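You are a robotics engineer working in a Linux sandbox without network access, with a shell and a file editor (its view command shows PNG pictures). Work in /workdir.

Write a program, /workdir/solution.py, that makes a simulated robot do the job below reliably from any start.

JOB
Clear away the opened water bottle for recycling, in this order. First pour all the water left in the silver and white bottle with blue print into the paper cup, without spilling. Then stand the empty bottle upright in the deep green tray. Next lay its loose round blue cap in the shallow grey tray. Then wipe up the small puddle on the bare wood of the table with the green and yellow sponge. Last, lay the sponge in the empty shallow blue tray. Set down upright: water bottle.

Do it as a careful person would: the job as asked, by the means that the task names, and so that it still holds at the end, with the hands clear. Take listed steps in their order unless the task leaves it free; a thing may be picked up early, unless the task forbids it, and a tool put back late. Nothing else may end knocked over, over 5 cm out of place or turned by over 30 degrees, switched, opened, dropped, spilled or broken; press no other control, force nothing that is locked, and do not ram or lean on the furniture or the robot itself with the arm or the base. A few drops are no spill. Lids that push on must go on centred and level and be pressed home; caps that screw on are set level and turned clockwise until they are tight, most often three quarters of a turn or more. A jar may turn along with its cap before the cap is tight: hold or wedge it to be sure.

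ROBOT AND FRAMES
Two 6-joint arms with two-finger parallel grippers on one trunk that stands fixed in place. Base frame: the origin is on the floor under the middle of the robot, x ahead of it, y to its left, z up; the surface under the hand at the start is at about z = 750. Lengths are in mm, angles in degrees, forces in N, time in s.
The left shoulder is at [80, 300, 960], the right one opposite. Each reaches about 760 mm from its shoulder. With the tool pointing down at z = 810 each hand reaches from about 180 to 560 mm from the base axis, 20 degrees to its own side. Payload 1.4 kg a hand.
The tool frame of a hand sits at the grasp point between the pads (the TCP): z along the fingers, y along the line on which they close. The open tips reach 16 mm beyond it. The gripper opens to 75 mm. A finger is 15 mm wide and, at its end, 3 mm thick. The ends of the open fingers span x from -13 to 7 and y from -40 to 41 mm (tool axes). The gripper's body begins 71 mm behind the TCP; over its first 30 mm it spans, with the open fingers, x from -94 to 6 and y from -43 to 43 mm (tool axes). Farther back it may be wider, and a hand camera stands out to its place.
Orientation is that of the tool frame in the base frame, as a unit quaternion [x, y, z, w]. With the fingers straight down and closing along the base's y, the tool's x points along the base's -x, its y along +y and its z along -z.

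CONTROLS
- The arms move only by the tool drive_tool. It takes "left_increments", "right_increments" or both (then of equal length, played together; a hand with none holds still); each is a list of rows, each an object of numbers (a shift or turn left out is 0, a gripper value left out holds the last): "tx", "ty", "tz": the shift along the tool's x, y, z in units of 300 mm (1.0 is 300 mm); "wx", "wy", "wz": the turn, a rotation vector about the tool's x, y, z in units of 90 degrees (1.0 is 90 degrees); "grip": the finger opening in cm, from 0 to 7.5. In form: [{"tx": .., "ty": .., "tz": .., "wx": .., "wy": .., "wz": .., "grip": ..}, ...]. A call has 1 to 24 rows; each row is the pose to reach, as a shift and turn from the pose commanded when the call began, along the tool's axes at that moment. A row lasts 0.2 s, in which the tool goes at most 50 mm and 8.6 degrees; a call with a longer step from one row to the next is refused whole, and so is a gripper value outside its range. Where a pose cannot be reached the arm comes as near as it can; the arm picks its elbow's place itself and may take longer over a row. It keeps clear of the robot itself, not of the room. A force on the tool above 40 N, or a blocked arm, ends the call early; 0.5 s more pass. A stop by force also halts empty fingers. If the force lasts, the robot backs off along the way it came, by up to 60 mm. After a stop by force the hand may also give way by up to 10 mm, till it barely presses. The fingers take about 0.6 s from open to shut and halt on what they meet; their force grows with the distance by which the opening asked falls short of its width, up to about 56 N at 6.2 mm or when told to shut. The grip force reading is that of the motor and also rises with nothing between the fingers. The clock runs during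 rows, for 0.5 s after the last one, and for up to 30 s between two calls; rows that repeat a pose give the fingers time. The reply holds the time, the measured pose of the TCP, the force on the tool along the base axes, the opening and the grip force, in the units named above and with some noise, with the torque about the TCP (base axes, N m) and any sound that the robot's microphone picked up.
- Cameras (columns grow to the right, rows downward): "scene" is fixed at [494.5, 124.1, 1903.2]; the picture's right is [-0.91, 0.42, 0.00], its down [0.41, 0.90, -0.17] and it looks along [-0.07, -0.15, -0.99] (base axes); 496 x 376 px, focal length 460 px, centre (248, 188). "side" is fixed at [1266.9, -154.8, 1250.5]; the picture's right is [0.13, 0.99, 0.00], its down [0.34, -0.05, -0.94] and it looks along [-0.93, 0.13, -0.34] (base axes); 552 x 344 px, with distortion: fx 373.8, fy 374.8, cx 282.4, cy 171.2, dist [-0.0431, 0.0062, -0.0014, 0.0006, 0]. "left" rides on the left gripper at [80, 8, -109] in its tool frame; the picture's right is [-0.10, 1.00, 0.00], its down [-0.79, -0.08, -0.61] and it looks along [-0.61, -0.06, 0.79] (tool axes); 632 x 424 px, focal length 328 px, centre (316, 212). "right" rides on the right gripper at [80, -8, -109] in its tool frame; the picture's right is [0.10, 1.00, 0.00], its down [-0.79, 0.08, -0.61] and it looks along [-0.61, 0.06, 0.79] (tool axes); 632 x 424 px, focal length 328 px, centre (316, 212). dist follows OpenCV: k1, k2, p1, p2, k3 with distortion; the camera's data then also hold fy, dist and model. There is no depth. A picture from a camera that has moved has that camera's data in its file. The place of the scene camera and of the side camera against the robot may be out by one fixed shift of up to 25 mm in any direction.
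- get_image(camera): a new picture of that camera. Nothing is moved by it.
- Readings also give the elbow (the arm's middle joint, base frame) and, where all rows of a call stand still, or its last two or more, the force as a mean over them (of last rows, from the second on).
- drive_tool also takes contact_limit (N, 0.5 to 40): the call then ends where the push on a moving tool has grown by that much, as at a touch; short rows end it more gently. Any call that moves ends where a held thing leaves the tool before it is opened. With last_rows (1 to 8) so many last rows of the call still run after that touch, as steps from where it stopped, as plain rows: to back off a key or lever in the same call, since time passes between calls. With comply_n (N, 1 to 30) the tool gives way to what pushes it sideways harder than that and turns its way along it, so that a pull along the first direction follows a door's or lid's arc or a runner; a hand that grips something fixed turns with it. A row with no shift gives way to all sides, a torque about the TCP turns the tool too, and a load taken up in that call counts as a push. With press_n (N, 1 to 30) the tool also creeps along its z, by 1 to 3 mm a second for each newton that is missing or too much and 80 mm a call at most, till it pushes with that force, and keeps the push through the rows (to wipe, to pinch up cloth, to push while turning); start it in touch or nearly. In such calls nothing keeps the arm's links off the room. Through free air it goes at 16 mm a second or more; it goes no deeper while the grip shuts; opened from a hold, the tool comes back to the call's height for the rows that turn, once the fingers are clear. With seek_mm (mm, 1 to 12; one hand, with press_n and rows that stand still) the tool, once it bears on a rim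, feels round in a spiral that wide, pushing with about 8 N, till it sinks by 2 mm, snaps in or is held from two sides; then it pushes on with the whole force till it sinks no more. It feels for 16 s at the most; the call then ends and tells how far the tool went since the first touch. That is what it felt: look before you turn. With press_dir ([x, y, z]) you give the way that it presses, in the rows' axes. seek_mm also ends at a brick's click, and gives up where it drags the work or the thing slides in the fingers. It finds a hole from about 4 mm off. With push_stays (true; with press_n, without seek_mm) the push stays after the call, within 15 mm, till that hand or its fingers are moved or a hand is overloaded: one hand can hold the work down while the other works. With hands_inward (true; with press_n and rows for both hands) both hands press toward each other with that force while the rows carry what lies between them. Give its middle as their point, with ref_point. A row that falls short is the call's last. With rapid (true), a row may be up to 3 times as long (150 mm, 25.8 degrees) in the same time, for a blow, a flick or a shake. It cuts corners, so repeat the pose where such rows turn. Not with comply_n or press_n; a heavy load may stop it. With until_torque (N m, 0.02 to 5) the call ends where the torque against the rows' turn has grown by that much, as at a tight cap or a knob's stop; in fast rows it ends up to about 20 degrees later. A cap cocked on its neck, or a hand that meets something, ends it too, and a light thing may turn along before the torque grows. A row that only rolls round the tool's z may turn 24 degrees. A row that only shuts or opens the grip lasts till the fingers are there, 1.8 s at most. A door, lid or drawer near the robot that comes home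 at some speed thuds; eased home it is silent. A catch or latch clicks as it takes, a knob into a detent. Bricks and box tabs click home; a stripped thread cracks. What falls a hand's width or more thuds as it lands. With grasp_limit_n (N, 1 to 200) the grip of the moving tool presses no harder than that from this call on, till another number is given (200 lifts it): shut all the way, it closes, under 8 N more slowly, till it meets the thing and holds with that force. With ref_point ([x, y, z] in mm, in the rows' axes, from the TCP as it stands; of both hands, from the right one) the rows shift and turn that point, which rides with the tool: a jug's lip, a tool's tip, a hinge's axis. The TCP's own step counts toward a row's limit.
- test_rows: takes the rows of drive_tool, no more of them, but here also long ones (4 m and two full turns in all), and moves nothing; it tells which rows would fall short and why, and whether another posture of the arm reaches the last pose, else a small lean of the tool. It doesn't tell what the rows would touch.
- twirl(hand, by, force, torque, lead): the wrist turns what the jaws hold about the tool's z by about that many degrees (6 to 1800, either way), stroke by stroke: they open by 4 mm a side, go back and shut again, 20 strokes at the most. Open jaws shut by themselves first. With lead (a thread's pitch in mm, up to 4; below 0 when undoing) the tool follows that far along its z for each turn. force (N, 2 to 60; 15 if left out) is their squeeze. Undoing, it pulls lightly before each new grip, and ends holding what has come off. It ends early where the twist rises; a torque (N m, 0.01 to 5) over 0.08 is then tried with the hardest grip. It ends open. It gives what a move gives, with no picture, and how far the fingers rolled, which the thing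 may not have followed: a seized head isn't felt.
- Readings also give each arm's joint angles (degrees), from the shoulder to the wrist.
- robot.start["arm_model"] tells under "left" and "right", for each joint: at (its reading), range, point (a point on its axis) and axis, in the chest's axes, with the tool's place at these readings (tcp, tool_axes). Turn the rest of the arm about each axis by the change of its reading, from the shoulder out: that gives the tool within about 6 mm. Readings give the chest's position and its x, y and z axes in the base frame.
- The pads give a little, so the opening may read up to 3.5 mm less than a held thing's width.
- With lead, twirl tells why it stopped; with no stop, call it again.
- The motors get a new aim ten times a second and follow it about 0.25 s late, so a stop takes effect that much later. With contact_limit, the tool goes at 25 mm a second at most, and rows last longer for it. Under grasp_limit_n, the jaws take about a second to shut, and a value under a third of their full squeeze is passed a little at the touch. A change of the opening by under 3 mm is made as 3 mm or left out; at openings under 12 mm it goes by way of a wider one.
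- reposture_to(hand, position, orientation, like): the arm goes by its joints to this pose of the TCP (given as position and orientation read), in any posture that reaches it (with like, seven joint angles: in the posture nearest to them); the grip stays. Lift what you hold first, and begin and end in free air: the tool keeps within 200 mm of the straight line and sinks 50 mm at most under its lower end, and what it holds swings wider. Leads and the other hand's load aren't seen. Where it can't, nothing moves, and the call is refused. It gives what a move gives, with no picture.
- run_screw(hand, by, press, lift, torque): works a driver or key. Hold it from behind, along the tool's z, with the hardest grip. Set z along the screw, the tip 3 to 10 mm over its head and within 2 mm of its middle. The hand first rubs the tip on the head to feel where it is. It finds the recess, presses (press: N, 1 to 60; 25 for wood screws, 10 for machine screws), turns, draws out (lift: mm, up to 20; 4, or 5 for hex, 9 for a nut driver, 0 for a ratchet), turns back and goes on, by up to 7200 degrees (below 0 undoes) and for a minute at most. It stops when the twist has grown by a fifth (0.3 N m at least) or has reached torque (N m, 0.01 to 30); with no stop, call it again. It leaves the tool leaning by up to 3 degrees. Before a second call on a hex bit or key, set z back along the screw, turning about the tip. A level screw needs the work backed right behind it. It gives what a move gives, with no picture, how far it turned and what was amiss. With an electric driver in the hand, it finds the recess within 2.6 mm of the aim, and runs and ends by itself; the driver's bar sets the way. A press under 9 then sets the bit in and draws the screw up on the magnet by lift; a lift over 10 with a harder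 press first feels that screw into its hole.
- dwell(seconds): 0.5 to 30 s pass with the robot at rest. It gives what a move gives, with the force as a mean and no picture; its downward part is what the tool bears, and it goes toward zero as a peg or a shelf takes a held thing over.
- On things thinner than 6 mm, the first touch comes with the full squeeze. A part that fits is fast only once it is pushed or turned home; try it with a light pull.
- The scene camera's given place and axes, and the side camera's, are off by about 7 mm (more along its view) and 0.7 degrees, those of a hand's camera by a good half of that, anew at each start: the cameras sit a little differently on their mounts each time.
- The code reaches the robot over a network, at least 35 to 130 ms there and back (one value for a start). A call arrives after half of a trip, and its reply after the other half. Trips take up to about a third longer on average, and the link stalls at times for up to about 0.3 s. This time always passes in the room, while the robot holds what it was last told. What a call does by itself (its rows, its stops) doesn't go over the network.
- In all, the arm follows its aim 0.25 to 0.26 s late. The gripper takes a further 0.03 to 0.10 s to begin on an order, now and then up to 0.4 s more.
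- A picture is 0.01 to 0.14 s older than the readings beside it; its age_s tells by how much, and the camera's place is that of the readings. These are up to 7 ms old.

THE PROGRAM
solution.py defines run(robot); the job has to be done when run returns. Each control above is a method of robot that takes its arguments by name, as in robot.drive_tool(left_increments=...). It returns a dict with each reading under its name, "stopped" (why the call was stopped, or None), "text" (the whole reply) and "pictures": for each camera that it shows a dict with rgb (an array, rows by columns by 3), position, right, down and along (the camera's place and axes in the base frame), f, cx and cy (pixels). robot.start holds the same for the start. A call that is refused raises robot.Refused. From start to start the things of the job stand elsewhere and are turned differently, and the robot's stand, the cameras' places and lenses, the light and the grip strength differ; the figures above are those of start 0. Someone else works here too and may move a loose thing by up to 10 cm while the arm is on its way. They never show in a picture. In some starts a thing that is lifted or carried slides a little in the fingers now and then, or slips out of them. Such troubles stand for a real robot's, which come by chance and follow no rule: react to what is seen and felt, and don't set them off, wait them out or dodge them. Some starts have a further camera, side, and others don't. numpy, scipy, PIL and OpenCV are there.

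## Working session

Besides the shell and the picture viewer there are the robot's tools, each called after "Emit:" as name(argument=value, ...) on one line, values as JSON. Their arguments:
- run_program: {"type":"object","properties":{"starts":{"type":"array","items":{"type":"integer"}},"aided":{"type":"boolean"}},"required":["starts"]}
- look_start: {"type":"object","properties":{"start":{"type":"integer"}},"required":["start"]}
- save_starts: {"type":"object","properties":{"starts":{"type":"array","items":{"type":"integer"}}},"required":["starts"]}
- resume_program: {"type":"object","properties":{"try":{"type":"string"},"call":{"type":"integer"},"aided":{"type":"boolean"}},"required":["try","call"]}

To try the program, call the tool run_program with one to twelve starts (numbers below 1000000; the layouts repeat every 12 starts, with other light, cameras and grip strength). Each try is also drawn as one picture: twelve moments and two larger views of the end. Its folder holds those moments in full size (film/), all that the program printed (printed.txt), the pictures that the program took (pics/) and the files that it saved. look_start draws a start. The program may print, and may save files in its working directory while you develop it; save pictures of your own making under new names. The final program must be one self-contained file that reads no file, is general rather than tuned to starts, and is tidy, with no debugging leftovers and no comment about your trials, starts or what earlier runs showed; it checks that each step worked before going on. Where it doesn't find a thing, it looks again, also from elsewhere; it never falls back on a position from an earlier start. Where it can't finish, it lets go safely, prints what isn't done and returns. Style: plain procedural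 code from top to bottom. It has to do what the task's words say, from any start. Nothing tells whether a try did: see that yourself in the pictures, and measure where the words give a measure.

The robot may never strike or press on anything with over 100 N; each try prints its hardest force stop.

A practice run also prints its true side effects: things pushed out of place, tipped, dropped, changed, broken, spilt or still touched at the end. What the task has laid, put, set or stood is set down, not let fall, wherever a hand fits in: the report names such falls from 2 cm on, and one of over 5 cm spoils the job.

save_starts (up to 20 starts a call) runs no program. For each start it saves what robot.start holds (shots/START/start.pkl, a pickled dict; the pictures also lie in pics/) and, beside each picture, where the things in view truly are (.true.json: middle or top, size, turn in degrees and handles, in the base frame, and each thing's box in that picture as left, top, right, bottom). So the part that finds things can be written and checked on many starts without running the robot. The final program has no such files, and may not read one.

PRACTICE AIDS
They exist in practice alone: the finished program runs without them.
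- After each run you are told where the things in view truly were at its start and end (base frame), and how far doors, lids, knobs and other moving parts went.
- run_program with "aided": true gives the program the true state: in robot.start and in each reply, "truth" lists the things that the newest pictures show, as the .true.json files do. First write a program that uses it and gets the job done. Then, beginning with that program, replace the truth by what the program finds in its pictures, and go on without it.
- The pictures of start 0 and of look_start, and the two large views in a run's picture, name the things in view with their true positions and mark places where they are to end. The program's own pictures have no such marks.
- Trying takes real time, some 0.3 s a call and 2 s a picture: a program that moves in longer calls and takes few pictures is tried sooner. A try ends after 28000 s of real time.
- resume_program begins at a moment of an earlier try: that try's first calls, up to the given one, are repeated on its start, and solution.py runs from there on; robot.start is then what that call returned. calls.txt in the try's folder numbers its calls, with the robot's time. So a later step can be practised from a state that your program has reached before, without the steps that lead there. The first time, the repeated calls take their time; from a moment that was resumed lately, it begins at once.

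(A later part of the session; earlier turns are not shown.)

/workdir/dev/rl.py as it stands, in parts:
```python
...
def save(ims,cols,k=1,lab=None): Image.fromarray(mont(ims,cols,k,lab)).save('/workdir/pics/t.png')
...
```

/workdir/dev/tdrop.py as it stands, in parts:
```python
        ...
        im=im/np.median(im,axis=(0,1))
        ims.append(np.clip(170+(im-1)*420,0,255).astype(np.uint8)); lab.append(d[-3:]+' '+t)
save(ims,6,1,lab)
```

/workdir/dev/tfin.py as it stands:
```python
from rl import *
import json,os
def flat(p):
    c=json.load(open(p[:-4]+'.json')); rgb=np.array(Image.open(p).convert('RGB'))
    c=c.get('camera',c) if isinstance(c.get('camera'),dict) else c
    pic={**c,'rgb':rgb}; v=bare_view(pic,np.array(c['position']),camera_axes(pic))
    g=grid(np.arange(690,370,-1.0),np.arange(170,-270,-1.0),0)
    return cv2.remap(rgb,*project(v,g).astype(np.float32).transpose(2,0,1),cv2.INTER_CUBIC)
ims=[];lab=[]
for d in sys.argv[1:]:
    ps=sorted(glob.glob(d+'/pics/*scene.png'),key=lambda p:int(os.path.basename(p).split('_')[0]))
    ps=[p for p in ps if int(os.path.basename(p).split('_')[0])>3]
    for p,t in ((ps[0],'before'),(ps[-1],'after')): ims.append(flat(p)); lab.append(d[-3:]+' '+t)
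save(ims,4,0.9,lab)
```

Emit:
run_program(starts=[1000,1001,1002,1003,1004,1005,1006,1007,1008,1009,1010,1011])

```text
start 1000: the program ran to its end; ended at 407 s after 290 calls; force stops 0; side effects: none; picture: runs/030_start1000/film.png
truly, at the start (base frame, mm): water can middle [513.0, 222.0, 840.0], turned -108.0 degrees; paper cup middle [526.0, 63.0, 806.0], turned 114.0 degrees; green dice tray top [453.0, 364.0, 752.0], turned 87.0 degrees; water can cap middle [410.0, 0.0, 758.0], turned -90.0 degrees; grey plate tray top [587.0, -300.0, 752.0], turned 3.0 degrees; sponge middle [407.0, -127.0, 766.0]; blue card tray top [443.0, -319.0, 752.0], turned -73.0 degrees; blue card tray middle [443.0, -319.0, 755.0], turned -163.0 degrees; green dice tray middle [453.0, 364.0, 764.0], turned -3.0 degrees; grey plate tray middle [587.0, -300.0, 756.0], turned -87.0 degrees; white charging plug middle [711.0, -335.0, 754.0], turned 90.0 degrees; chip card reader middle [700.0, -416.0, 771.0], turned -180.0 degrees; spray bottle trigger middle [410.0, -638.0, 975.0], turned to -0.0 degrees (shut 0.0, open 20.0); rubber stamp middle [660.0, -530.0, 790.0], turned -90.0 degrees; laminated guide board middle [707.0, 430.0, 752.0], turned 180.0 degrees; round power plug middle [710.0, -135.0, 755.0], turned 90.0 degrees
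truly, at the end (base frame, mm): water can middle [454.0, 364.0, 842.0], turned -109.0 degrees; paper cup middle [526.0, 63.0, 806.0], turned 114.0 degrees; green dice tray top [453.0, 364.0, 752.0], turned 87.0 degrees; water can cap middle [588.0, -302.0, 760.0], turned -141.0 degrees; grey plate tray top [587.0, -300.0, 752.0], turned 3.0 degrees; sponge middle [445.0, -324.0, 768.0]; blue card tray top [444.0, -323.0, 752.0], turned -74.0 degrees; spray bottle trigger middle [410.0, -638.0, 975.0], turned to -0.0 degrees (shut 0.0, open 20.0); spray bottle middle [410.0, -675.0, 885.0], turned -90.0 degrees; green dice tray middle [453.0, 364.0, 764.0], turned -3.0 degrees; blue card tray middle [444.0, -323.0, 755.0], turned -164.0 degrees
truly, parts that move: spray bottle trigger turns from 0 (shut) to 20 (open) degrees: -0 at the start, -0 to -0 on the way, -0 at the end; touchscreen wallet side button slides from 0 (shut) to 0 (open) mm: -0 at the start, -0 to -0 on the way, -0 at the end; cased miner fan turns from 0 (shut) to 360 (open) degrees: 0 at the start, 0 to 0 on the way, 0 at the end
All done.

start 1001: the program ran to its end; ended at 405 s after 295 calls; force stops 0; side effects: none; picture: runs/030_start1001/film.png
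truly, at the start (base frame, mm): water can middle [421.0, 177.0, 840.0], turned -29.0 degrees; paper cup middle [553.0, -1.0, 806.0], turned 1.0 degrees; green dice tray top [438.0, 396.0, 752.0], turned 45.0 degrees; water can cap middle [410.0, -50.0, 758.0], turned -90.0 degrees; grey plate tray top [600.0, -264.0, 752.0], turned 96.0 degrees; sponge middle [454.0, -245.0, 766.0]; blue card tray top [557.0, -401.0, 752.0], turned 88.0 degrees; green dice tray middle [438.0, 396.0, 764.0], turned -45.0 degrees; blue card tray middle [557.0, -401.0, 755.0], turned -2.0 degrees; grey plate tray middle [600.0, -264.0, 756.0], turned 6.0 degrees; laminated guide board middle [707.0, 380.0, 752.0], turned 180.0 degrees; white charging plug middle [711.0, -385.0, 754.0], turned 90.0 degrees; round power plug middle [710.0, -185.0, 755.0], turned 90.0 degrees; chip card reader middle [700.0, -466.0, 771.0], turned -180.0 degrees; spray bottle trigger middle [410.0, -688.0, 975.0], turned to -0.0 degrees (shut 0.0, open 20.0); rubber stamp middle [660.0, -580.0, 790.0], turned -90.0 degrees
truly, at the end (base frame, mm): water can middle [439.0, 389.0, 842.0], turned 63.0 degrees; paper cup middle [553.0, -1.0, 806.0], turned 1.0 degrees; green dice tray top [438.0, 396.0, 752.0], turned 45.0 degrees; water can cap middle [602.0, -263.0, 760.0], turned -92.0 degrees; grey plate tray top [600.0, -264.0, 752.0], turned 96.0 degrees; sponge middle [556.0, -405.0, 768.0]; blue card tray top [557.0, -405.0, 752.0], turned 89.0 degrees; spray bottle trigger middle [410.0, -688.0, 975.0], turned to -0.0 degrees (shut 0.0, open 20.0); green dice tray middle [438.0, 396.0, 764.0], turned -45.0 degrees; spray bottle middle [410.0, -725.0, 885.0], turned -90.0 degrees
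truly, parts that move: spray bottle trigger turns from 0 (shut) to 20 (open) degrees: -0 at the start, -0 to -0 on the way, -0 at the end; cased miner fan turns from 0 (shut) to 360 (open) degrees: 0 at the start, 0 to 0 on the way, 0 at the end
All done.

start 1002: the program ran to its end; ended at 434 s after 324 calls; force stops 0; side effects: none; picture: runs/030_start1002/film.png
truly, at the start (base frame, mm): water can middle [449.0, 90.0, 840.0], turned 64.0 degrees; paper cup middle [599.0, 23.0, 806.0], turned -50.0 degrees; green dice tray top [456.0, 302.0, 752.0], turned -177.0 degrees; water can cap middle [410.0, -100.0, 758.0], turned -90.0 degrees; grey plate tray top [594.0, -363.0, 752.0], turned 100.0 degrees; sponge middle [445.0, -260.0, 766.0]; blue card tray top [446.0, -433.0, 752.0], turned -144.0 degrees; green dice tray middle [456.0, 302.0, 764.0], turned 93.0 degrees; blue card tray middle [446.0, -433.0, 755.0], turned 127.0 degrees; grey plate tray middle [594.0, -363.0, 756.0], turned 10.0 degrees; laminated guide board middle [707.0, 330.0, 752.0], turned 180.0 degrees; round power plug middle [710.0, -235.0, 755.0], turned 90.0 degrees; white charging plug middle [711.0, -435.0, 754.0], turned 90.0 degrees; black touchscreen wallet middle [716.0, -137.0, 756.0], turned -169.0 degrees; chip card reader middle [700.0, -516.0, 771.0], turned -180.0 degrees; steel punching block middle [730.0, 520.0, 761.0], turned 180.0 degrees
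truly, at the end (base frame, mm): water can middle [455.0, 299.0, 842.0], turned 126.0 degrees; paper cup middle [599.0, 23.0, 806.0], turned -50.0 degrees; green dice tray top [456.0, 302.0, 752.0], turned -177.0 degrees; water can cap middle [591.0, -364.0, 760.0], turned -123.0 degrees; grey plate tray top [593.0, -363.0, 752.0], turned 100.0 degrees; sponge middle [447.0, -432.0, 768.0]; blue card tray top [446.0, -432.0, 752.0], turned -143.0 degrees; spray bottle trigger middle [410.0, -738.0, 975.0], turned to -0.0 degrees (shut 0.0, open 20.0); blue card tray middle [446.0, -432.0, 755.0], turned 127.0 degrees; green dice tray middle [456.0, 302.0, 764.0], turned 93.0 degrees; spray bottle middle [410.0, -775.0, 885.0], turned -90.0 degrees
truly, parts that move: spray bottle trigger turns from 0 (shut) to 20 (open) degrees: -0 at the start, -0 to -0 on the way, -0 at the end; cased miner fan turns from 0 (shut) to 360 (open) degrees: 0 at the start, 0 to 0 on the way, 0 at the end; centre punch tip slides from 0 (shut) to 12 (open) mm: -0 at the start, -0 to -0 on the way, -0 at the end
pour: the bottle slipped out of the fingers
All done.

start 1003: the program ran to its end; ended at 455 s after 327 calls; force stops 0; side effects: none; picture: runs/030_start1003/film.png
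truly, at the start (base frame, mm): water can middle [420.0, 127.0, 840.0], turned 170.0 degrees; paper cup middle [450.0, 21.0, 806.0], turned 162.0 degrees; green dice tray top [411.0, 397.0, 752.0], turned 131.0 degrees; water can cap middle [360.0, -50.0, 758.0], turned -90.0 degrees; grey plate tray top [540.0, -250.0, 752.0], turned 0.0 degrees; sponge middle [340.0, -156.0, 766.0]; blue card tray top [495.0, -380.0, 752.0], turned -178.0 degrees; green dice tray middle [411.0, 397.0, 764.0], turned 41.0 degrees; blue card tray middle [495.0, -380.0, 755.0], turned 92.0 degrees; grey plate tray middle [540.0, -250.0, 756.0], turned -90.0 degrees; laminated guide board middle [657.0, 380.0, 752.0], turned 180.0 degrees; white charging plug middle [661.0, -385.0, 754.0], turned 90.0 degrees; round power plug middle [660.0, -185.0, 755.0], turned 90.0 degrees; chip card reader middle [650.0, -466.0, 771.0], turned -180.0 degrees; touchscreen wallet side button middle [631.0, -57.0, 757.0], slid to -0.0 (shut 0.0, open 0.0); rubber stamp middle [610.0, -580.0, 790.0], turned -90.0 degrees
truly, at the end (base frame, mm): water can middle [414.0, 391.0, 842.0], turned -90.0 degrees; paper cup middle [534.0, -23.0, 806.0], turned 163.0 degrees; green dice tray top [411.0, 397.0, 752.0], turned 131.0 degrees; water can cap middle [542.0, -252.0, 760.0], turned -123.0 degrees; grey plate tray top [540.0, -250.0, 752.0], turned 0.0 degrees; sponge middle [494.0, -379.0, 768.0]; blue card tray top [495.0, -380.0, 752.0], turned -178.0 degrees; spray bottle trigger middle [360.0, -688.0, 975.0], turned to -0.0 degrees (shut 0.0, open 20.0); spray bottle middle [360.0, -725.0, 885.0], turned -90.0 degrees; green dice tray middle [411.0, 397.0, 764.0], turned 41.0 degrees
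truly, parts that move: touchscreen wallet side button slides from 0 (shut) to 0 (open) mm: -0 at the start, -0 to -0 on the way, -0 at the end; spray bottle trigger turns from 0 (shut) to 20 (open) degrees: -0 at the start, -0 to -0 on the way, -0 at the end; cased miner fan turns from 0 (shut) to 360 (open) degrees: 0 at the start, 0 to 0 on the way, 0 at the end
All done.

start 1004: the program ran to its end; ended at 417 s after 302 calls; force stops 0; side effects: none; picture: runs/030_start1004/film.png
truly, at the start (base frame, mm): water can middle [482.0, 174.0, 840.0], turned 135.0 degrees; paper cup middle [545.0, 53.0, 806.0], turned 20.0 degrees; green dice tray top [534.0, 339.0, 752.0], turned -91.0 degrees; water can cap middle [410.0, 0.0, 758.0], turned -90.0 degrees; grey plate tray top [546.0, -197.0, 752.0], turned 11.0 degrees; sponge middle [384.0, -151.0, 766.0]; blue card tray top [448.0, -356.0, 752.0], turned -91.0 degrees; blue card tray middle [448.0, -356.0, 755.0], turned 179.0 degrees; green dice tray middle [534.0, 339.0, 764.0], turned 179.0 degrees; grey plate tray middle [546.0, -197.0, 756.0], turned -79.0 degrees; white charging plug middle [711.0, -335.0, 754.0], turned 90.0 degrees; chip card reader middle [700.0, -416.0, 771.0], turned -180.0 degrees; spray bottle trigger middle [410.0, -638.0, 975.0], turned to -0.0 degrees (shut 0.0, open 20.0); rubber stamp middle [660.0, -530.0, 790.0], turned -90.0 degrees; laminated guide board middle [707.0, 430.0, 752.0], turned 180.0 degrees; round power plug middle [710.0, -135.0, 755.0], turned 90.0 degrees
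truly, at the end (base frame, mm): water can middle [535.0, 335.0, 842.0], turned 155.0 degrees; paper cup middle [545.0, 53.0, 806.0], turned 20.0 degrees; green dice tray top [534.0, 339.0, 752.0], turned -91.0 degrees; water can cap middle [549.0, -197.0, 760.0], turned -109.0 degrees; grey plate tray top [546.0, -197.0, 752.0], turned 11.0 degrees; sponge middle [448.0, -359.0, 768.0]; blue card tray top [448.0, -359.0, 752.0], turned -91.0 degrees; spray bottle trigger middle [410.0, -638.0, 975.0], turned to -0.0 degrees (shut 0.0, open 20.0); spray bottle middle [410.0, -675.0, 885.0], turned -90.0 degrees; blue card tray middle [448.0, -359.0, 755.0], turned 179.0 degrees
truly, parts that move: spray bottle trigger turns from 0 (shut) to 20 (open) degrees: -0 at the start, -0 to -0 on the way, -0 at the end; cased miner fan turns from 0 (shut) to 360 (open) degrees: 0 at the start, 0 to 0 on the way, 0 at the end
All done.

start 1005: the program ran to its end; ended at 424 s after 299 calls; force stops 0; side effects: none; picture: runs/030_start1005/film.png
truly, at the start (base frame, mm): water can middle [530.0, 165.0, 840.0], turned 99.0 degrees; paper cup middle [489.0, 0.0, 806.0], turned -21.0 degrees; green dice tray top [465.0, 326.0, 752.0], turned 26.0 degrees; water can cap middle [360.0, -50.0, 758.0], turned -90.0 degrees; grey plate tray top [542.0, -282.0, 752.0], turned -91.0 degrees; sponge middle [382.0, -209.0, 766.0]; blue card tray top [400.0, -425.0, 752.0], turned 105.0 degrees; green dice tray middle [465.0, 326.0, 764.0], turned -64.0 degrees; blue card tray middle [400.0, -425.0, 755.0], turned 15.0 degrees; grey plate tray middle [542.0, -282.0, 756.0], turned 179.0 degrees; laminated guide board middle [657.0, 380.0, 752.0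], turned 180.0 degrees; white charging plug middle [661.0, -385.0, 754.0], turned 90.0 degrees; round power plug middle [660.0, -185.0, 755.0], turned 90.0 degrees; chip card reader middle [650.0, -466.0, 771.0], turned -180.0 degrees; touchscreen wallet side button middle [631.0, -57.0, 757.0], slid to -0.0 (shut 0.0, open 0.0); black touchscreen wallet middle [666.0, -87.0, 756.0], turned -169.0 degrees
truly, at the end (base frame, mm): water can middle [464.0, 314.0, 842.0], turned 119.0 degrees; paper cup middle [489.0, 0.0, 806.0], turned -21.0 degrees; green dice tray top [465.0, 326.0, 752.0], turned 26.0 degrees; water can cap middle [543.0, -284.0, 760.0], turned -128.0 degrees; grey plate tray top [542.0, -282.0, 752.0], turned -91.0 degrees; sponge middle [399.0, -429.0, 768.0]; blue card tray top [402.0, -430.0, 752.0], turned 106.0 degrees; spray bottle trigger middle [360.0, -688.0, 975.0], turned to -0.0 degrees (shut 0.0, open 20.0); spray bottle middle [360.0, -725.0, 885.0], turned -90.0 degrees; blue card tray middle [402.0, -430.0, 755.0], turned 16.0 degrees; green dice tray middle [465.0, 326.0, 764.0], turned -64.0 degrees
truly, parts that move: touchscreen wallet side button slides from 0 (shut) to 0 (open) mm: -0 at the start, -0 to -0 on the way, -0 at the end; spray bottle trigger turns from 0 (shut) to 20 (open) degrees: -0 at the start, -0 to -0 on the way, -0 at the end; cased miner fan turns from 0 (shut) to 360 (open) degrees: 0 at the start, 0 to 0 on the way, 0 at the end; centre punch tip slides from 0 (shut) to 12 (open) mm: -0 at the start, -0 to -0 on the way, -0 at the end
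All done.

start 1006: the program ran to its end; ended at 482 s after 379 calls; force stops 0; side effects: none; picture: runs/030_start1006/film.png
truly, at the start (base frame, mm): water can middle [555.0, 178.0, 840.0], turned 90.0 degrees; paper cup middle [499.0, 67.0, 806.0], turned -18.0 degrees; green dice tray top [439.0, 357.0, 752.0], turned 99.0 degrees; water can cap middle [410.0, 0.0, 758.0], turned -90.0 degrees; grey plate tray top [590.0, -200.0, 752.0], turned 0.0 degrees; sponge middle [405.0, -127.0, 766.0]; blue card tray top [449.0, -270.0, 752.0], turned 68.0 degrees; blue card tray middle [449.0, -270.0, 755.0], turned -22.0 degrees; green dice tray middle [439.0, 357.0, 764.0], turned 9.0 degrees; grey plate tray middle [590.0, -200.0, 756.0], turned -90.0 degrees; white charging plug middle [711.0, -335.0, 754.0], turned 90.0 degrees; chip card reader middle [700.0, -416.0, 771.0], turned -180.0 degrees; spray bottle trigger middle [410.0, -638.0, 975.0], turned to -0.0 degrees (shut 0.0, open 20.0); laminated guide board middle [707.0, 430.0, 752.0], turned 180.0 degrees; rubber stamp middle [660.0, -530.0, 790.0], turned -90.0 degrees; round power plug middle [710.0, -135.0, 755.0], turned 90.0 degrees
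truly, at the end (base frame, mm): water can middle [437.0, 352.0, 842.0], turned 122.0 degrees; paper cup middle [499.0, 67.0, 806.0], turned -18.0 degrees; green dice tray top [439.0, 357.0, 752.0], turned 99.0 degrees; water can cap middle [592.0, -199.0, 760.0], turned -120.0 degrees; grey plate tray top [590.0, -200.0, 752.0], turned 0.0 degrees; sponge middle [450.0, -262.0, 768.0]; blue card tray top [453.0, -264.0, 752.0], turned 67.0 degrees; spray bottle trigger middle [410.0, -638.0, 975.0], turned to -0.0 degrees (shut 0.0, open 20.0); spray bottle middle [410.0, -675.0, 885.0], turned -90.0 degrees; green dice tray middle [439.0, 357.0, 764.0], turned 9.0 degrees; blue card tray middle [453.0, -264.0, 755.0], turned -23.0 degrees
truly, parts that move: spray bottle trigger turns from 0 (shut) to 20 (open) degrees: -0 at the start, -0 to -0 on the way, -0 at the end; touchscreen wallet side button slides from 0 (shut) to 0 (open) mm: -0 at the start, -0 to -0 on the way, -0 at the end; cased miner fan turns from 0 (shut) to 360 (open) degrees: 0 at the start, 0 to 0 on the way, 0 at the end; centre punch tip slides from 0 (shut) to 12 (open) mm: -0 at the start, -0 to -0 on the way, -0 at the end
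lay_cap: the cap slipped out of the fingers
lay_sponge: the sponge is not in the blue tray
All done.

start 1007: the program ran to its end; ended at 418 s after 302 calls; force stops 0; side effects: none; picture: runs/030_start1007/film.png
truly, at the start (base frame, mm): water can middle [546.0, 230.0, 840.0], turned -78.0 degrees; paper cup middle [511.0, 108.0, 806.0], turned 11.0 degrees; green dice tray top [419.0, 439.0, 752.0], turned -137.0 degrees; water can cap middle [360.0, 0.0, 758.0], turned -90.0 degrees; grey plate tray top [548.0, -220.0, 752.0], turned 2.0 degrees; sponge middle [354.0, -125.0, 766.0]; blue card tray top [385.0, -329.0, 752.0], turned -169.0 degrees; blue card tray middle [385.0, -329.0, 755.0], turned 102.0 degrees; green dice tray middle [419.0, 439.0, 764.0], turned 133.0 degrees; grey plate tray middle [548.0, -220.0, 756.0], turned -88.0 degrees; white charging plug middle [661.0, -335.0, 754.0], turned 90.0 degrees; chip card reader middle [650.0, -416.0, 771.0], turned -180.0 degrees; laminated guide board middle [657.0, 430.0, 752.0], turned 180.0 degrees; rubber stamp middle [610.0, -530.0, 790.0], turned -90.0 degrees; round power plug middle [660.0, -135.0, 755.0], turned 90.0 degrees; spray bottle middle [360.0, -675.0, 885.0], turned -90.0 degrees
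truly, at the end (base frame, mm): water can middle [416.0, 432.0, 842.0], turned -7.0 degrees; paper cup middle [511.0, 108.0, 806.0], turned 11.0 degrees; green dice tray top [419.0, 439.0, 752.0], turned -137.0 degrees; water can cap middle [551.0, -221.0, 760.0], turned -137.0 degrees; grey plate tray top [548.0, -220.0, 752.0], turned 2.0 degrees; sponge middle [385.0, -327.0, 768.0]; blue card tray top [387.0, -328.0, 752.0], turned -168.0 degrees; spray bottle trigger middle [360.0, -638.0, 975.0], turned to -0.0 degrees (shut 0.0, open 20.0); spray bottle middle [360.0, -675.0, 885.0], turned -90.0 degrees; green dice tray middle [419.0, 439.0, 764.0], turned 133.0 degrees; blue card tray middle [387.0, -328.0, 755.0], turned 102.0 degrees
truly, parts that move: spray bottle trigger turns from 0 (shut) to 20 (open) degrees: -0 at the start, -0 to -0 on the way, -0 at the end; cased miner fan turns from 0 (shut) to 360 (open) degrees: 0 at the start, 0 to 0 on the way, 0 at the end
All done.

start 1008: the program ran to its end; ended at 399 s after 293 calls; force stops 0; side effects: none; picture: runs/030_start1008/film.png
truly, at the start (base frame, mm): water can middle [579.0, 146.0, 840.0], turned -147.0 degrees; paper cup middle [475.0, 46.0, 806.0], turned -175.0 degrees; green dice tray top [531.0, 292.0, 752.0], turned -11.0 degrees; water can cap middle [410.0, -100.0, 758.0], turned -90.0 degrees; grey plate tray top [599.0, -306.0, 752.0], turned -94.0 degrees; sponge middle [390.0, -242.0, 766.0]; blue card tray top [421.0, -358.0, 752.0], turned 177.0 degrees; blue card tray middle [421.0, -358.0, 755.0], turned 87.0 degrees; green dice tray middle [531.0, 292.0, 764.0], turned -101.0 degrees; grey plate tray middle [599.0, -306.0, 756.0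], turned 176.0 degrees; round power plug middle [710.0, -235.0, 755.0], turned 90.0 degrees; laminated guide board middle [707.0, 330.0, 752.0], turned 180.0 degrees; touchscreen wallet side button middle [681.0, -107.0, 757.0], slid to -0.0 (shut 0.0, open 0.0); white charging plug middle [711.0, -435.0, 754.0], turned 90.0 degrees; black touchscreen wallet middle [716.0, -137.0, 756.0], turned -169.0 degrees; chip card reader middle [700.0, -516.0, 771.0], turned -180.0 degrees
truly, at the end (base frame, mm): water can middle [532.0, 292.0, 842.0], turned -121.0 degrees; paper cup middle [475.0, 46.0, 806.0], turned -175.0 degrees; green dice tray top [531.0, 292.0, 752.0], turned -11.0 degrees; water can cap middle [599.0, -307.0, 760.0], turned -120.0 degrees; grey plate tray top [599.0, -306.0, 752.0], turned -94.0 degrees; sponge middle [421.0, -358.0, 768.0]; blue card tray top [423.0, -358.0, 752.0], turned 177.0 degrees; spray bottle trigger middle [410.0, -738.0, 975.0], turned to -0.0 degrees (shut 0.0, open 20.0); blue card tray middle [423.0, -358.0, 755.0], turned 87.0 degrees; spray bottle middle [410.0, -775.0, 885.0], turned -90.0 degrees
truly, parts that move: touchscreen wallet side button slides from 0 (shut) to 0 (open) mm: -0 at the start, -0 to -0 on the way, -0 at the end; spray bottle trigger turns from 0 (shut) to 20 (open) degrees: -0 at the start, -0 to -0 on the way, -0 at the end; cased miner fan turns from 0 (shut) to 360 (open) degrees: 0 at the start, 0 to 0 on the way, 0 at the end
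All done.

start 1009: the program ran to its end; ended at 397 s after 296 calls; force stops 0; side effects: none; picture: runs/030_start1009/film.png
truly, at the start (base frame, mm): water can middle [443.0, 144.0, 840.0], turned 125.0 degrees; paper cup middle [579.0, 118.0, 806.0], turned -88.0 degrees; green dice tray top [485.0, 362.0, 752.0], turned -92.0 degrees; water can cap middle [410.0, 0.0, 758.0], turned -90.0 degrees; grey plate tray top [596.0, -233.0, 752.0], turned 97.0 degrees; sponge middle [393.0, -96.0, 766.0]; blue card tray top [464.0, -269.0, 752.0], turned -126.0 degrees; blue card tray middle [464.0, -269.0, 755.0], turned 144.0 degrees; green dice tray middle [485.0, 362.0, 764.0], turned 178.0 degrees; grey plate tray middle [596.0, -233.0, 756.0], turned 7.0 degrees; white charging plug middle [711.0, -335.0, 754.0], turned 90.0 degrees; chip card reader middle [700.0, -416.0, 771.0], turned -180.0 degrees; spray bottle trigger middle [410.0, -638.0, 975.0], turned to -0.0 degrees (shut 0.0, open 20.0); laminated guide board middle [707.0, 430.0, 752.0], turned 180.0 degrees; rubber stamp middle [660.0, -530.0, 790.0], turned -90.0 degrees; round power plug middle [710.0, -135.0, 755.0], turned 90.0 degrees
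truly, at the end (base frame, mm): water can middle [484.0, 352.0, 842.0], turned 125.0 degrees; paper cup middle [579.0, 118.0, 806.0], turned -88.0 degrees; green dice tray top [485.0, 362.0, 752.0], turned -92.0 degrees; water can cap middle [594.0, -234.0, 760.0], turned -128.0 degrees; grey plate tray top [596.0, -233.0, 752.0], turned 97.0 degrees; sponge middle [466.0, -266.0, 768.0]; blue card tray top [466.0, -266.0, 752.0], turned -126.0 degrees; spray bottle trigger middle [410.0, -638.0, 975.0], turned to -0.0 degrees (shut 0.0, open 20.0); spray bottle middle [410.0, -675.0, 885.0], turned -90.0 degrees; green dice tray middle [485.0, 362.0, 764.0], turned 178.0 degrees
truly, parts that move: spray bottle trigger turns from 0 (shut) to 20 (open) degrees: -0 at the start, -0 to -0 on the way, -0 at the end; touchscreen wallet side button slides from 0 (shut) to 0 (open) mm: -0 at the start, -0 to -0 on the way, -0 at the end; cased miner fan turns from 0 (shut) to 360 (open) degrees: 0 at the start, 0 to 0 on the way, 0 at the end
All done.

start 1010: the program ran to its end; ended at 412 s after 287 calls; force stops 0; side effects: none; picture: runs/030_start1010/film.png
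truly, at the start (base frame, mm): water can middle [547.0, 147.0, 840.0], turned 50.0 degrees; paper cup middle [507.0, -10.0, 806.0], turned 90.0 degrees; green dice tray top [447.0, 283.0, 752.0], turned 178.0 degrees; water can cap middle [360.0, -50.0, 758.0], turned -90.0 degrees; grey plate tray top [540.0, -250.0, 752.0], turned 0.0 degrees; sponge middle [374.0, -151.0, 766.0]; blue card tray top [379.0, -327.0, 752.0], turned -88.0 degrees; blue card tray middle [379.0, -327.0, 755.0], turned -178.0 degrees; green dice tray middle [447.0, 283.0, 764.0], turned 88.0 degrees; grey plate tray middle [540.0, -250.0, 756.0], turned -90.0 degrees; laminated guide board middle [657.0, 380.0, 752.0], turned 180.0 degrees; white charging plug middle [661.0, -385.0, 754.0], turned 90.0 degrees; round power plug middle [660.0, -185.0, 755.0], turned 90.0 degrees; chip card reader middle [650.0, -466.0, 771.0], turned -180.0 degrees; touchscreen wallet side button middle [631.0, -57.0, 757.0], slid to -0.0 (shut 0.0, open 0.0); rubber stamp middle [610.0, -580.0, 790.0], turned -90.0 degrees
truly, at the end (base frame, mm): water can middle [455.0, 283.0, 842.0], turned 75.0 degrees; paper cup middle [507.0, -10.0, 806.0], turned 91.0 degrees; green dice tray top [447.0, 283.0, 752.0], turned 178.0 degrees; water can cap middle [542.0, -250.0, 760.0], turned -83.0 degrees; grey plate tray top [540.0, -250.0, 752.0], turned 0.0 degrees; sponge middle [380.0, -333.0, 768.0]; blue card tray top [378.0, -333.0, 752.0], turned -89.0 degrees; spray bottle trigger middle [360.0, -688.0, 975.0], turned to -0.0 degrees (shut 0.0, open 20.0); spray bottle middle [360.0, -725.0, 885.0], turned -90.0 degrees; blue card tray middle [378.0, -333.0, 755.0], turned -179.0 degrees; green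 dice tray middle [447.0, 283.0, 764.0], turned 88.0 degrees
truly, parts that move: touchscreen wallet side button slides from 0 (shut) to 0 (open) mm: -0 at the start, -0 to -0 on the way, -0 at the end; spray bottle trigger turns from 0 (shut) to 20 (open) degrees: -0 at the start, -0 to -0 on the way, -0 at the end; cased miner fan turns from 0 (shut) to 360 (open) degrees: 0 at the start, 0 to 0 on the way, 0 at the end
All done.

start 1011: the program ran to its end; ended at 443 s after 330 calls; force stops 0; side effects: none; picture: runs/030_start1011/film.png
truly, at the start (base frame, mm): water can middle [442.0, 3.0, 840.0], turned -13.0 degrees; paper cup middle [594.0, -19.0, 806.0], turned 27.0 degrees; green dice tray top [459.0, 250.0, 752.0], turned -83.0 degrees; water can cap middle [410.0, -100.0, 758.0], turned -90.0 degrees; grey plate tray top [590.0, -300.0, 752.0], turned 0.0 degrees; sponge middle [430.0, -201.0, 766.0]; blue card tray top [416.0, -355.0, 752.0], turned 10.0 degrees; blue card tray middle [416.0, -355.0, 755.0], turned -80.0 degrees; green dice tray middle [459.0, 250.0, 764.0], turned -173.0 degrees; grey plate tray middle [590.0, -300.0, 756.0], turned -90.0 degrees; laminated guide board middle [707.0, 330.0, 752.0], turned 180.0 degrees; round power plug middle [710.0, -235.0, 755.0], turned 90.0 degrees; black touchscreen wallet middle [716.0, -137.0, 756.0], turned -169.0 degrees; chip card reader middle [700.0, -516.0, 771.0], turned -180.0 degrees; steel punching block middle [730.0, 520.0, 761.0], turned 180.0 degrees; centre punch tip middle [673.0, 595.0, 758.0], slid to -0.0 (shut 0.0, open 12.0)
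truly, at the end (base frame, mm): water can middle [458.0, 246.0, 842.0], turned 29.0 degrees; paper cup middle [594.0, -19.0, 806.0], turned 27.0 degrees; green dice tray top [459.0, 250.0, 752.0], turned -83.0 degrees; water can cap middle [592.0, -302.0, 760.0], turned -172.0 degrees; grey plate tray top [590.0, -300.0, 752.0], turned 0.0 degrees; sponge middle [417.0, -352.0, 768.0]; blue card tray top [419.0, -354.0, 752.0], turned 11.0 degrees; spray bottle trigger middle [410.0, -738.0, 975.0], turned to -0.0 degrees (shut 0.0, open 20.0); blue card tray middle [419.0, -354.0, 755.0], turned -79.0 degrees; spray bottle middle [410.0, -775.0, 885.0], turned -90.0 degrees; green dice tray middle [459.0, 250.0, 764.0], turned -173.0 degrees
truly, parts that move: centre punch tip slides from 0 (shut) to 12 (open) mm: -0 at the start, -0 to -0 on the way, -0 at the end; spray bottle trigger turns from 0 (shut) to 20 (open) degrees: -0 at the start, -0 to -0 on the way, -0 at the end; cased miner fan turns from 0 (shut) to 360 (open) degrees: 0 at the start, 0 to 0 on the way, 0 at the end
All done.
```

```bash
cd /workdir; sed -i 's/lab.append(d\[-3:\]/lab.append(d.split("start")[-1]/' dev/tdrop.py dev/tfin.py; ./py dev/tdrop.py runs/030_start* 2>/dev/null; cp pics/t.png pics/t1.png; ./py dev/tfin.py runs/030_start*; ./py - <<'EOF'
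from PIL import Image
im=Image.open('/workdir/pics/t.png'); im.resize((im.width*3//4,im.height*3//4),Image.LANCZOS).save('/workdir/pics/t2.png')
EOF
for s in 1002 1003 1006; do ls runs/030_start$s/pics/*.png | sed 's/.*\///; s/.png//' | sort -n | tr '\n' ' '; echo; echo; done
```

```text
000_left 000_right 000_scene 000_side 002_left 003_right 006_left 009_left 012_right 015_right 016_scene 017_scene 018_scene 019_scene 020_scene 022_left 025_left 029_left 036_left 044_left 049_left 052_scene 053_scene 055_left 058_left 063_left 069_left 077_left 080_left 083_left 084_scene 087_right 091_left 093_right 094_left 097_right 098_left 100_right 101_left 104_right 105_left 107_left 110_left 112_left 115_left 117_left 120_left 122_left 126_left 136_scene 137_left 138_scene 143_scene 146_scene 147_left 148_left 174_left 176_scene 178_right 180_right 185_right 197_scene 199_right 201_right 205_right 224_right 225_scene 227_right 229_right 234_right 243_right 245_right 246_scene 248_right 249_scene 314_right 316_right 317_scene 318_right 319_scene 321_right 323_right 324_right 329_right 330_right 352_right 354_scene 355_scene 356_scene 

000_left 000_right 000_scene 000_side 002_left 003_right 006_left 009_left 012_right 015_right 016_scene 017_scene 018_scene 019_scene 020_scene 022_left 025_left 029_left 035_left 043_left 046_left 049_left 050_scene 053_right 057_left 059_right 060_left 063_right 064_left 066_right 067_left 070_right 071_left 074_left 076_left 079_left 081_left 084_left 086_left 089_left 093_left 103_scene 108_scene 109_left 110_scene 112_scene 113_left 139_left 141_scene 143_right 145_right 150_right 159_scene 161_right 163_right 167_right 185_right 187_scene 189_right 191_right 196_right 204_right 206_right 207_scene 209_right 210_scene 212_right 213_scene 279_right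 281_right 282_scene 284_right 285_scene 317_right 319_right 320_scene 322_right 323_scene 324_right 325_scene 327_right 329_right 330_right 334_right 335_right 355_right 357_scene 358_scene 359_scene 

000_left 000_right 000_scene 000_side 002_left 003_right 006_left 009_left 012_right 015_right 016_scene 017_scene 018_scene 019_scene 020_scene 022_left 025_left 029_left 031_left 037_left 040_left 048_left 052_left 054_left 055_scene 058_right 062_left 064_right 065_left 068_right 069_left 072_right 073_left 074_left 077_right 078_left 080_left 083_left 085_left 088_left 090_left 093_left 095_left 099_left 109_scene 113_scene 114_left 115_scene 118_scene 119_left 145_left 147_scene 149_right 151_right 157_right 168_scene 170_right 172_right 178_right 187_scene 189_right 191_right 195_right 212_right 213_scene 215_right 217_right 225_right 227_right 235_right 237_right 238_scene 240_right 241_scene 309_right 311_right 312_scene 313_right 314_scene 316_right 318_right 319_right 324_right 325_right 348_right 349_scene 350_scene 352_right 354_right 355_scene 357_right 359_right 365_right 372_right 374_right 375_scene 377_right 379_right 380_right 384_right 385_right 407_right 409_scene 410_scene 411_scene 
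```

View /workdir/pics/t1.png

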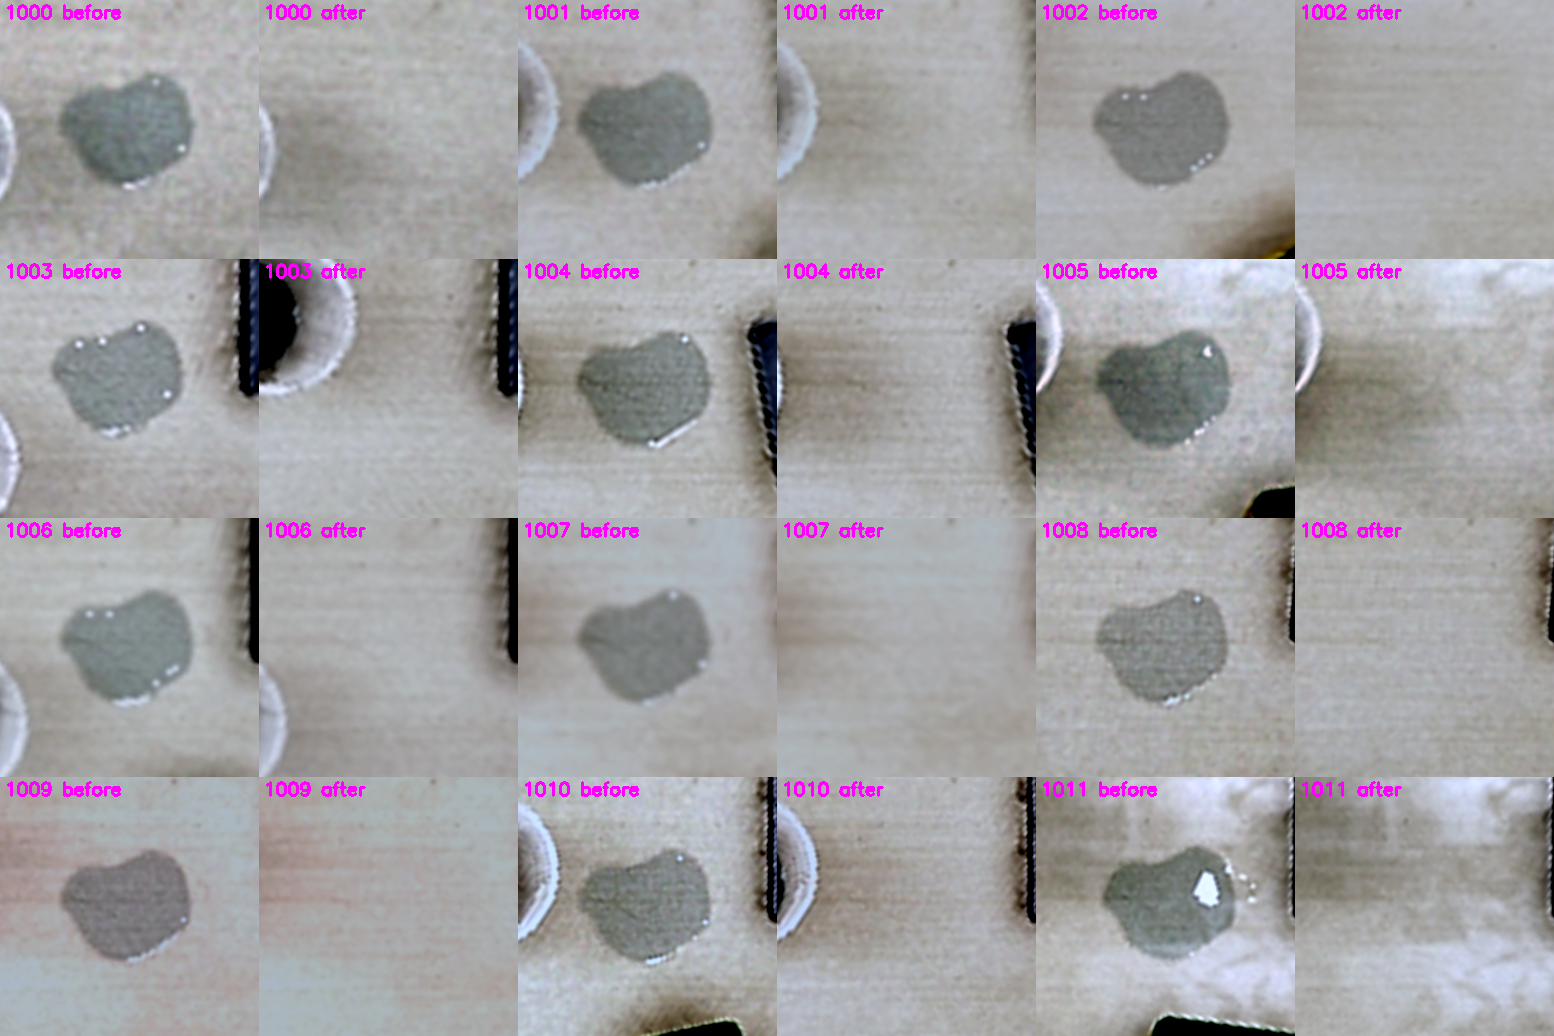

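View /workdir/pics/t2.png

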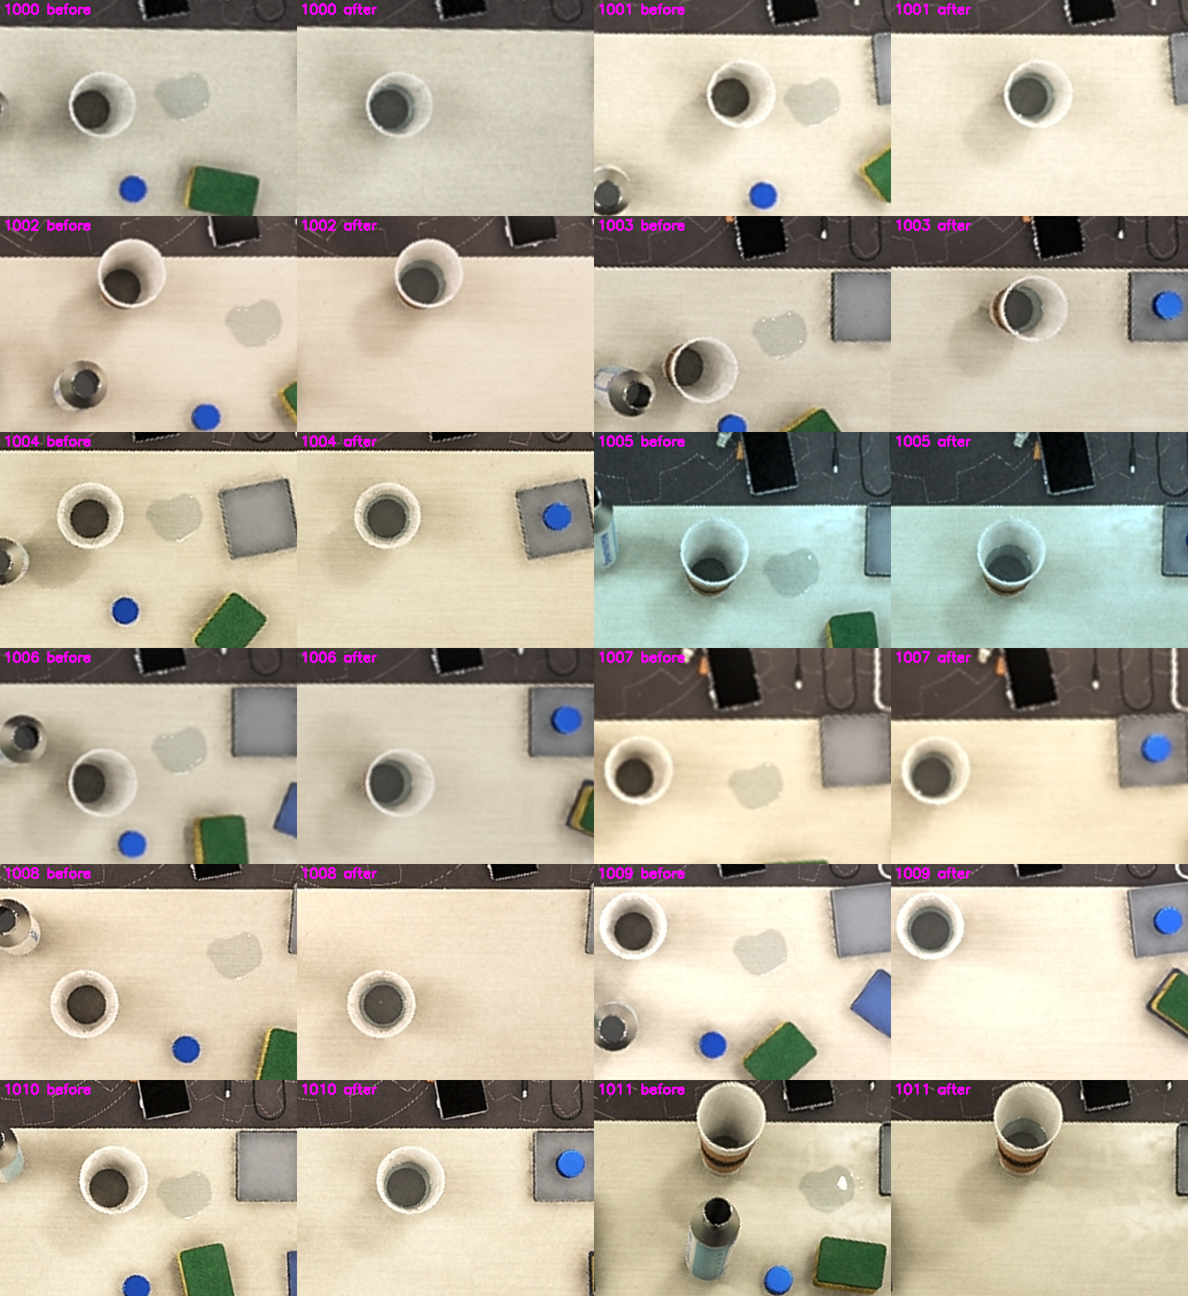

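```bash
cd /workdir && md5sum solution.py && wc -l solution.py && ls runs | grep '^030' && ls runs/030_start1003* && ls runs/030_start1003*/pics | head -100 && cat runs/030_start1003*/printed.txt
```

```text
c2bba63769c7740e50eadf89cc59d7db  solution.py
1457 solution.py
030_start1000
030_start1001
030_start1002
030_start1003
030_start1004
030_start1005
030_start1006
030_start1007
030_start1008
030_start1009
030_start1010
030_start1011
calls.txt
film
film.png
pics
printed.txt
solution.py
000_left.json
000_left.png
000_right.json
000_right.png
000_scene.json
000_scene.png
000_side.json
000_side.png
002_left.json
002_left.png
003_right.json
003_right.png
006_left.json
006_left.png
009_left.json
009_left.png
012_right.json
012_right.png
015_right.json
015_right.png
016_scene.json
016_scene.png
017_scene.json
017_scene.png
018_scene.json
018_scene.png
019_scene.json
019_scene.png
020_scene.json
020_scene.png
022_left.json
022_left.png
025_left.json
025_left.png
029_left.json
029_left.png
035_left.json
035_left.png
043_left.json
043_left.png
046_left.json
046_left.png
049_left.json
049_left.png
050_scene.json
050_scene.png
053_right.json
053_right.png
057_left.json
057_left.png
059_right.json
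059_right.png
060_left.json
060_left.png
063_right.json
063_right.png
064_left.json
064_left.png
066_right.json
066_right.png
067_left.json
067_left.png
070_right.json
070_right.png
071_left.json
071_left.png
074_left.json
074_left.png
076_left.json
076_left.png
079_left.json
079_left.png
081_left.json
081_left.png
084_left.json
084_left.png
086_left.json
086_left.png
089_left.json
089_left.png
093_left.json
093_left.png
103_scene.json
103_scene.png
108_scene.json
108_scene.png
109_left.json
109_left.png
110_scene.json
110_scene.png
112_scene.json
112_scene.png
113_left.json
113_left.png
139_left.json
139_left.png
141_scene.json
141_scene.png
143_right.json
143_right.png
All done.
```

```bash
cd /workdir && cat dev/tdrop.py; echo ------; cat dev/tfin.py; echo -----; cat runs/030_start1006*/printed.txt; ls runs/030_start1006*/pics | tail -30
```

```text
from rl import *
import json,os
def viewof(p):
    c=json.load(open(p[:-4]+'.json')); rgb=np.array(Image.open(p).convert('RGB'))
    c=c.get('camera',c) if isinstance(c.get('camera'),dict) else c
    pic={**c,'rgb':rgb}; return bare_view(pic,np.array(c['position']),camera_axes(pic)),rgb
def flat(p,g):
    v,rgb=viewof(p)
    return cv2.remap(rgb,*project(v,g).astype(np.float32).transpose(2,0,1),cv2.INTER_CUBIC).astype(np.float32)
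ims=[];lab=[]
for d in sys.argv[1:]:
    ps=sorted(glob.glob(d+'/pics/*scene.png'),key=lambda p:int(os.path.basename(p).split('_')[0]))
    ps=[p for p in ps if int(os.path.basename(p).split('_')[0])>3]
    xs,ys=np.arange(690,370,-1.0),np.arange(170,-270,-1.0)
    g=grid(xs,ys,0)
    a,b=flat(ps[0],g),flat(ps[-1],g)
    a*=np.median(b/np.maximum(a,1),axis=(0,1))
    r=a[...,0]/np.maximum(b[...,0],1); q=(a[...,2]/np.maximum(b[...,2],1))/r
    m=((r>.72)&(r<.94)&(q>.97)&(q<1.1)&(b.min(axis=2)>140)).astype(np.float32)
    s=cv2.GaussianBlur(m,(0,0),18); i,j=np.unravel_index(s.argmax(),s.shape)
    g=grid(np.arange(xs[i]+80,xs[i]-80,-.62),np.arange(ys[j]+80,ys[j]-80,-.62),0)
    a=flat(ps[0],g); b=np.mean([flat(p,g) for p in ps[-2:]],axis=0)
    for im,t in ((a,'before'),(b,'after')):
        im=im/np.median(im,axis=(0,1))
        ims.append(np.clip(170+(im-1)*420,0,255).astype(np.uint8)); lab.append(d.split("start")[-1]+' '+t)
save(ims,6,1,lab)
------
from rl import *
import json,os
def flat(p):
    c=json.load(open(p[:-4]+'.json')); rgb=np.array(Image.open(p).convert('RGB'))
    c=c.get('camera',c) if isinstance(c.get('camera'),dict) else c
    pic={**c,'rgb':rgb}; v=bare_view(pic,np.array(c['position']),camera_axes(pic))
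    g=grid(np.arange(690,370,-1.0),np.arange(170,-270,-1.0),0)
    return cv2.remap(rgb,*project(v,g).astype(np.float32).transpose(2,0,1),cv2.INTER_CUBIC)
ims=[];lab=[]
for d in sys.argv[1:]:
    ps=sorted(glob.glob(d+'/pics/*scene.png'),key=lambda p:int(os.path.basename(p).split('_')[0]))
    ps=[p for p in ps if int(os.path.basename(p).split('_')[0])>3]
    for p,t in ((ps[0],'before'),(ps[-1],'after')): ims.append(flat(p)); lab.append(d.split("start")[-1]+' '+t)
save(ims,4,0.9,lab)
-----
lay_cap: the cap slipped out of the fingers
lay_sponge: the sponge is not in the blue tray
All done.
357_right.json
357_right.png
359_right.json
359_right.png
365_right.json
365_right.png
372_right.json
372_right.png
374_right.json
374_right.png
375_scene.json
375_scene.png
377_right.json
377_right.png
379_right.json
379_right.png
380_right.json
380_right.png
384_right.json
384_right.png
385_right.json
385_right.png
407_right.json
407_right.png
409_scene.json
409_scene.png
410_scene.json
410_scene.png
411_scene.json
411_scene.png
```

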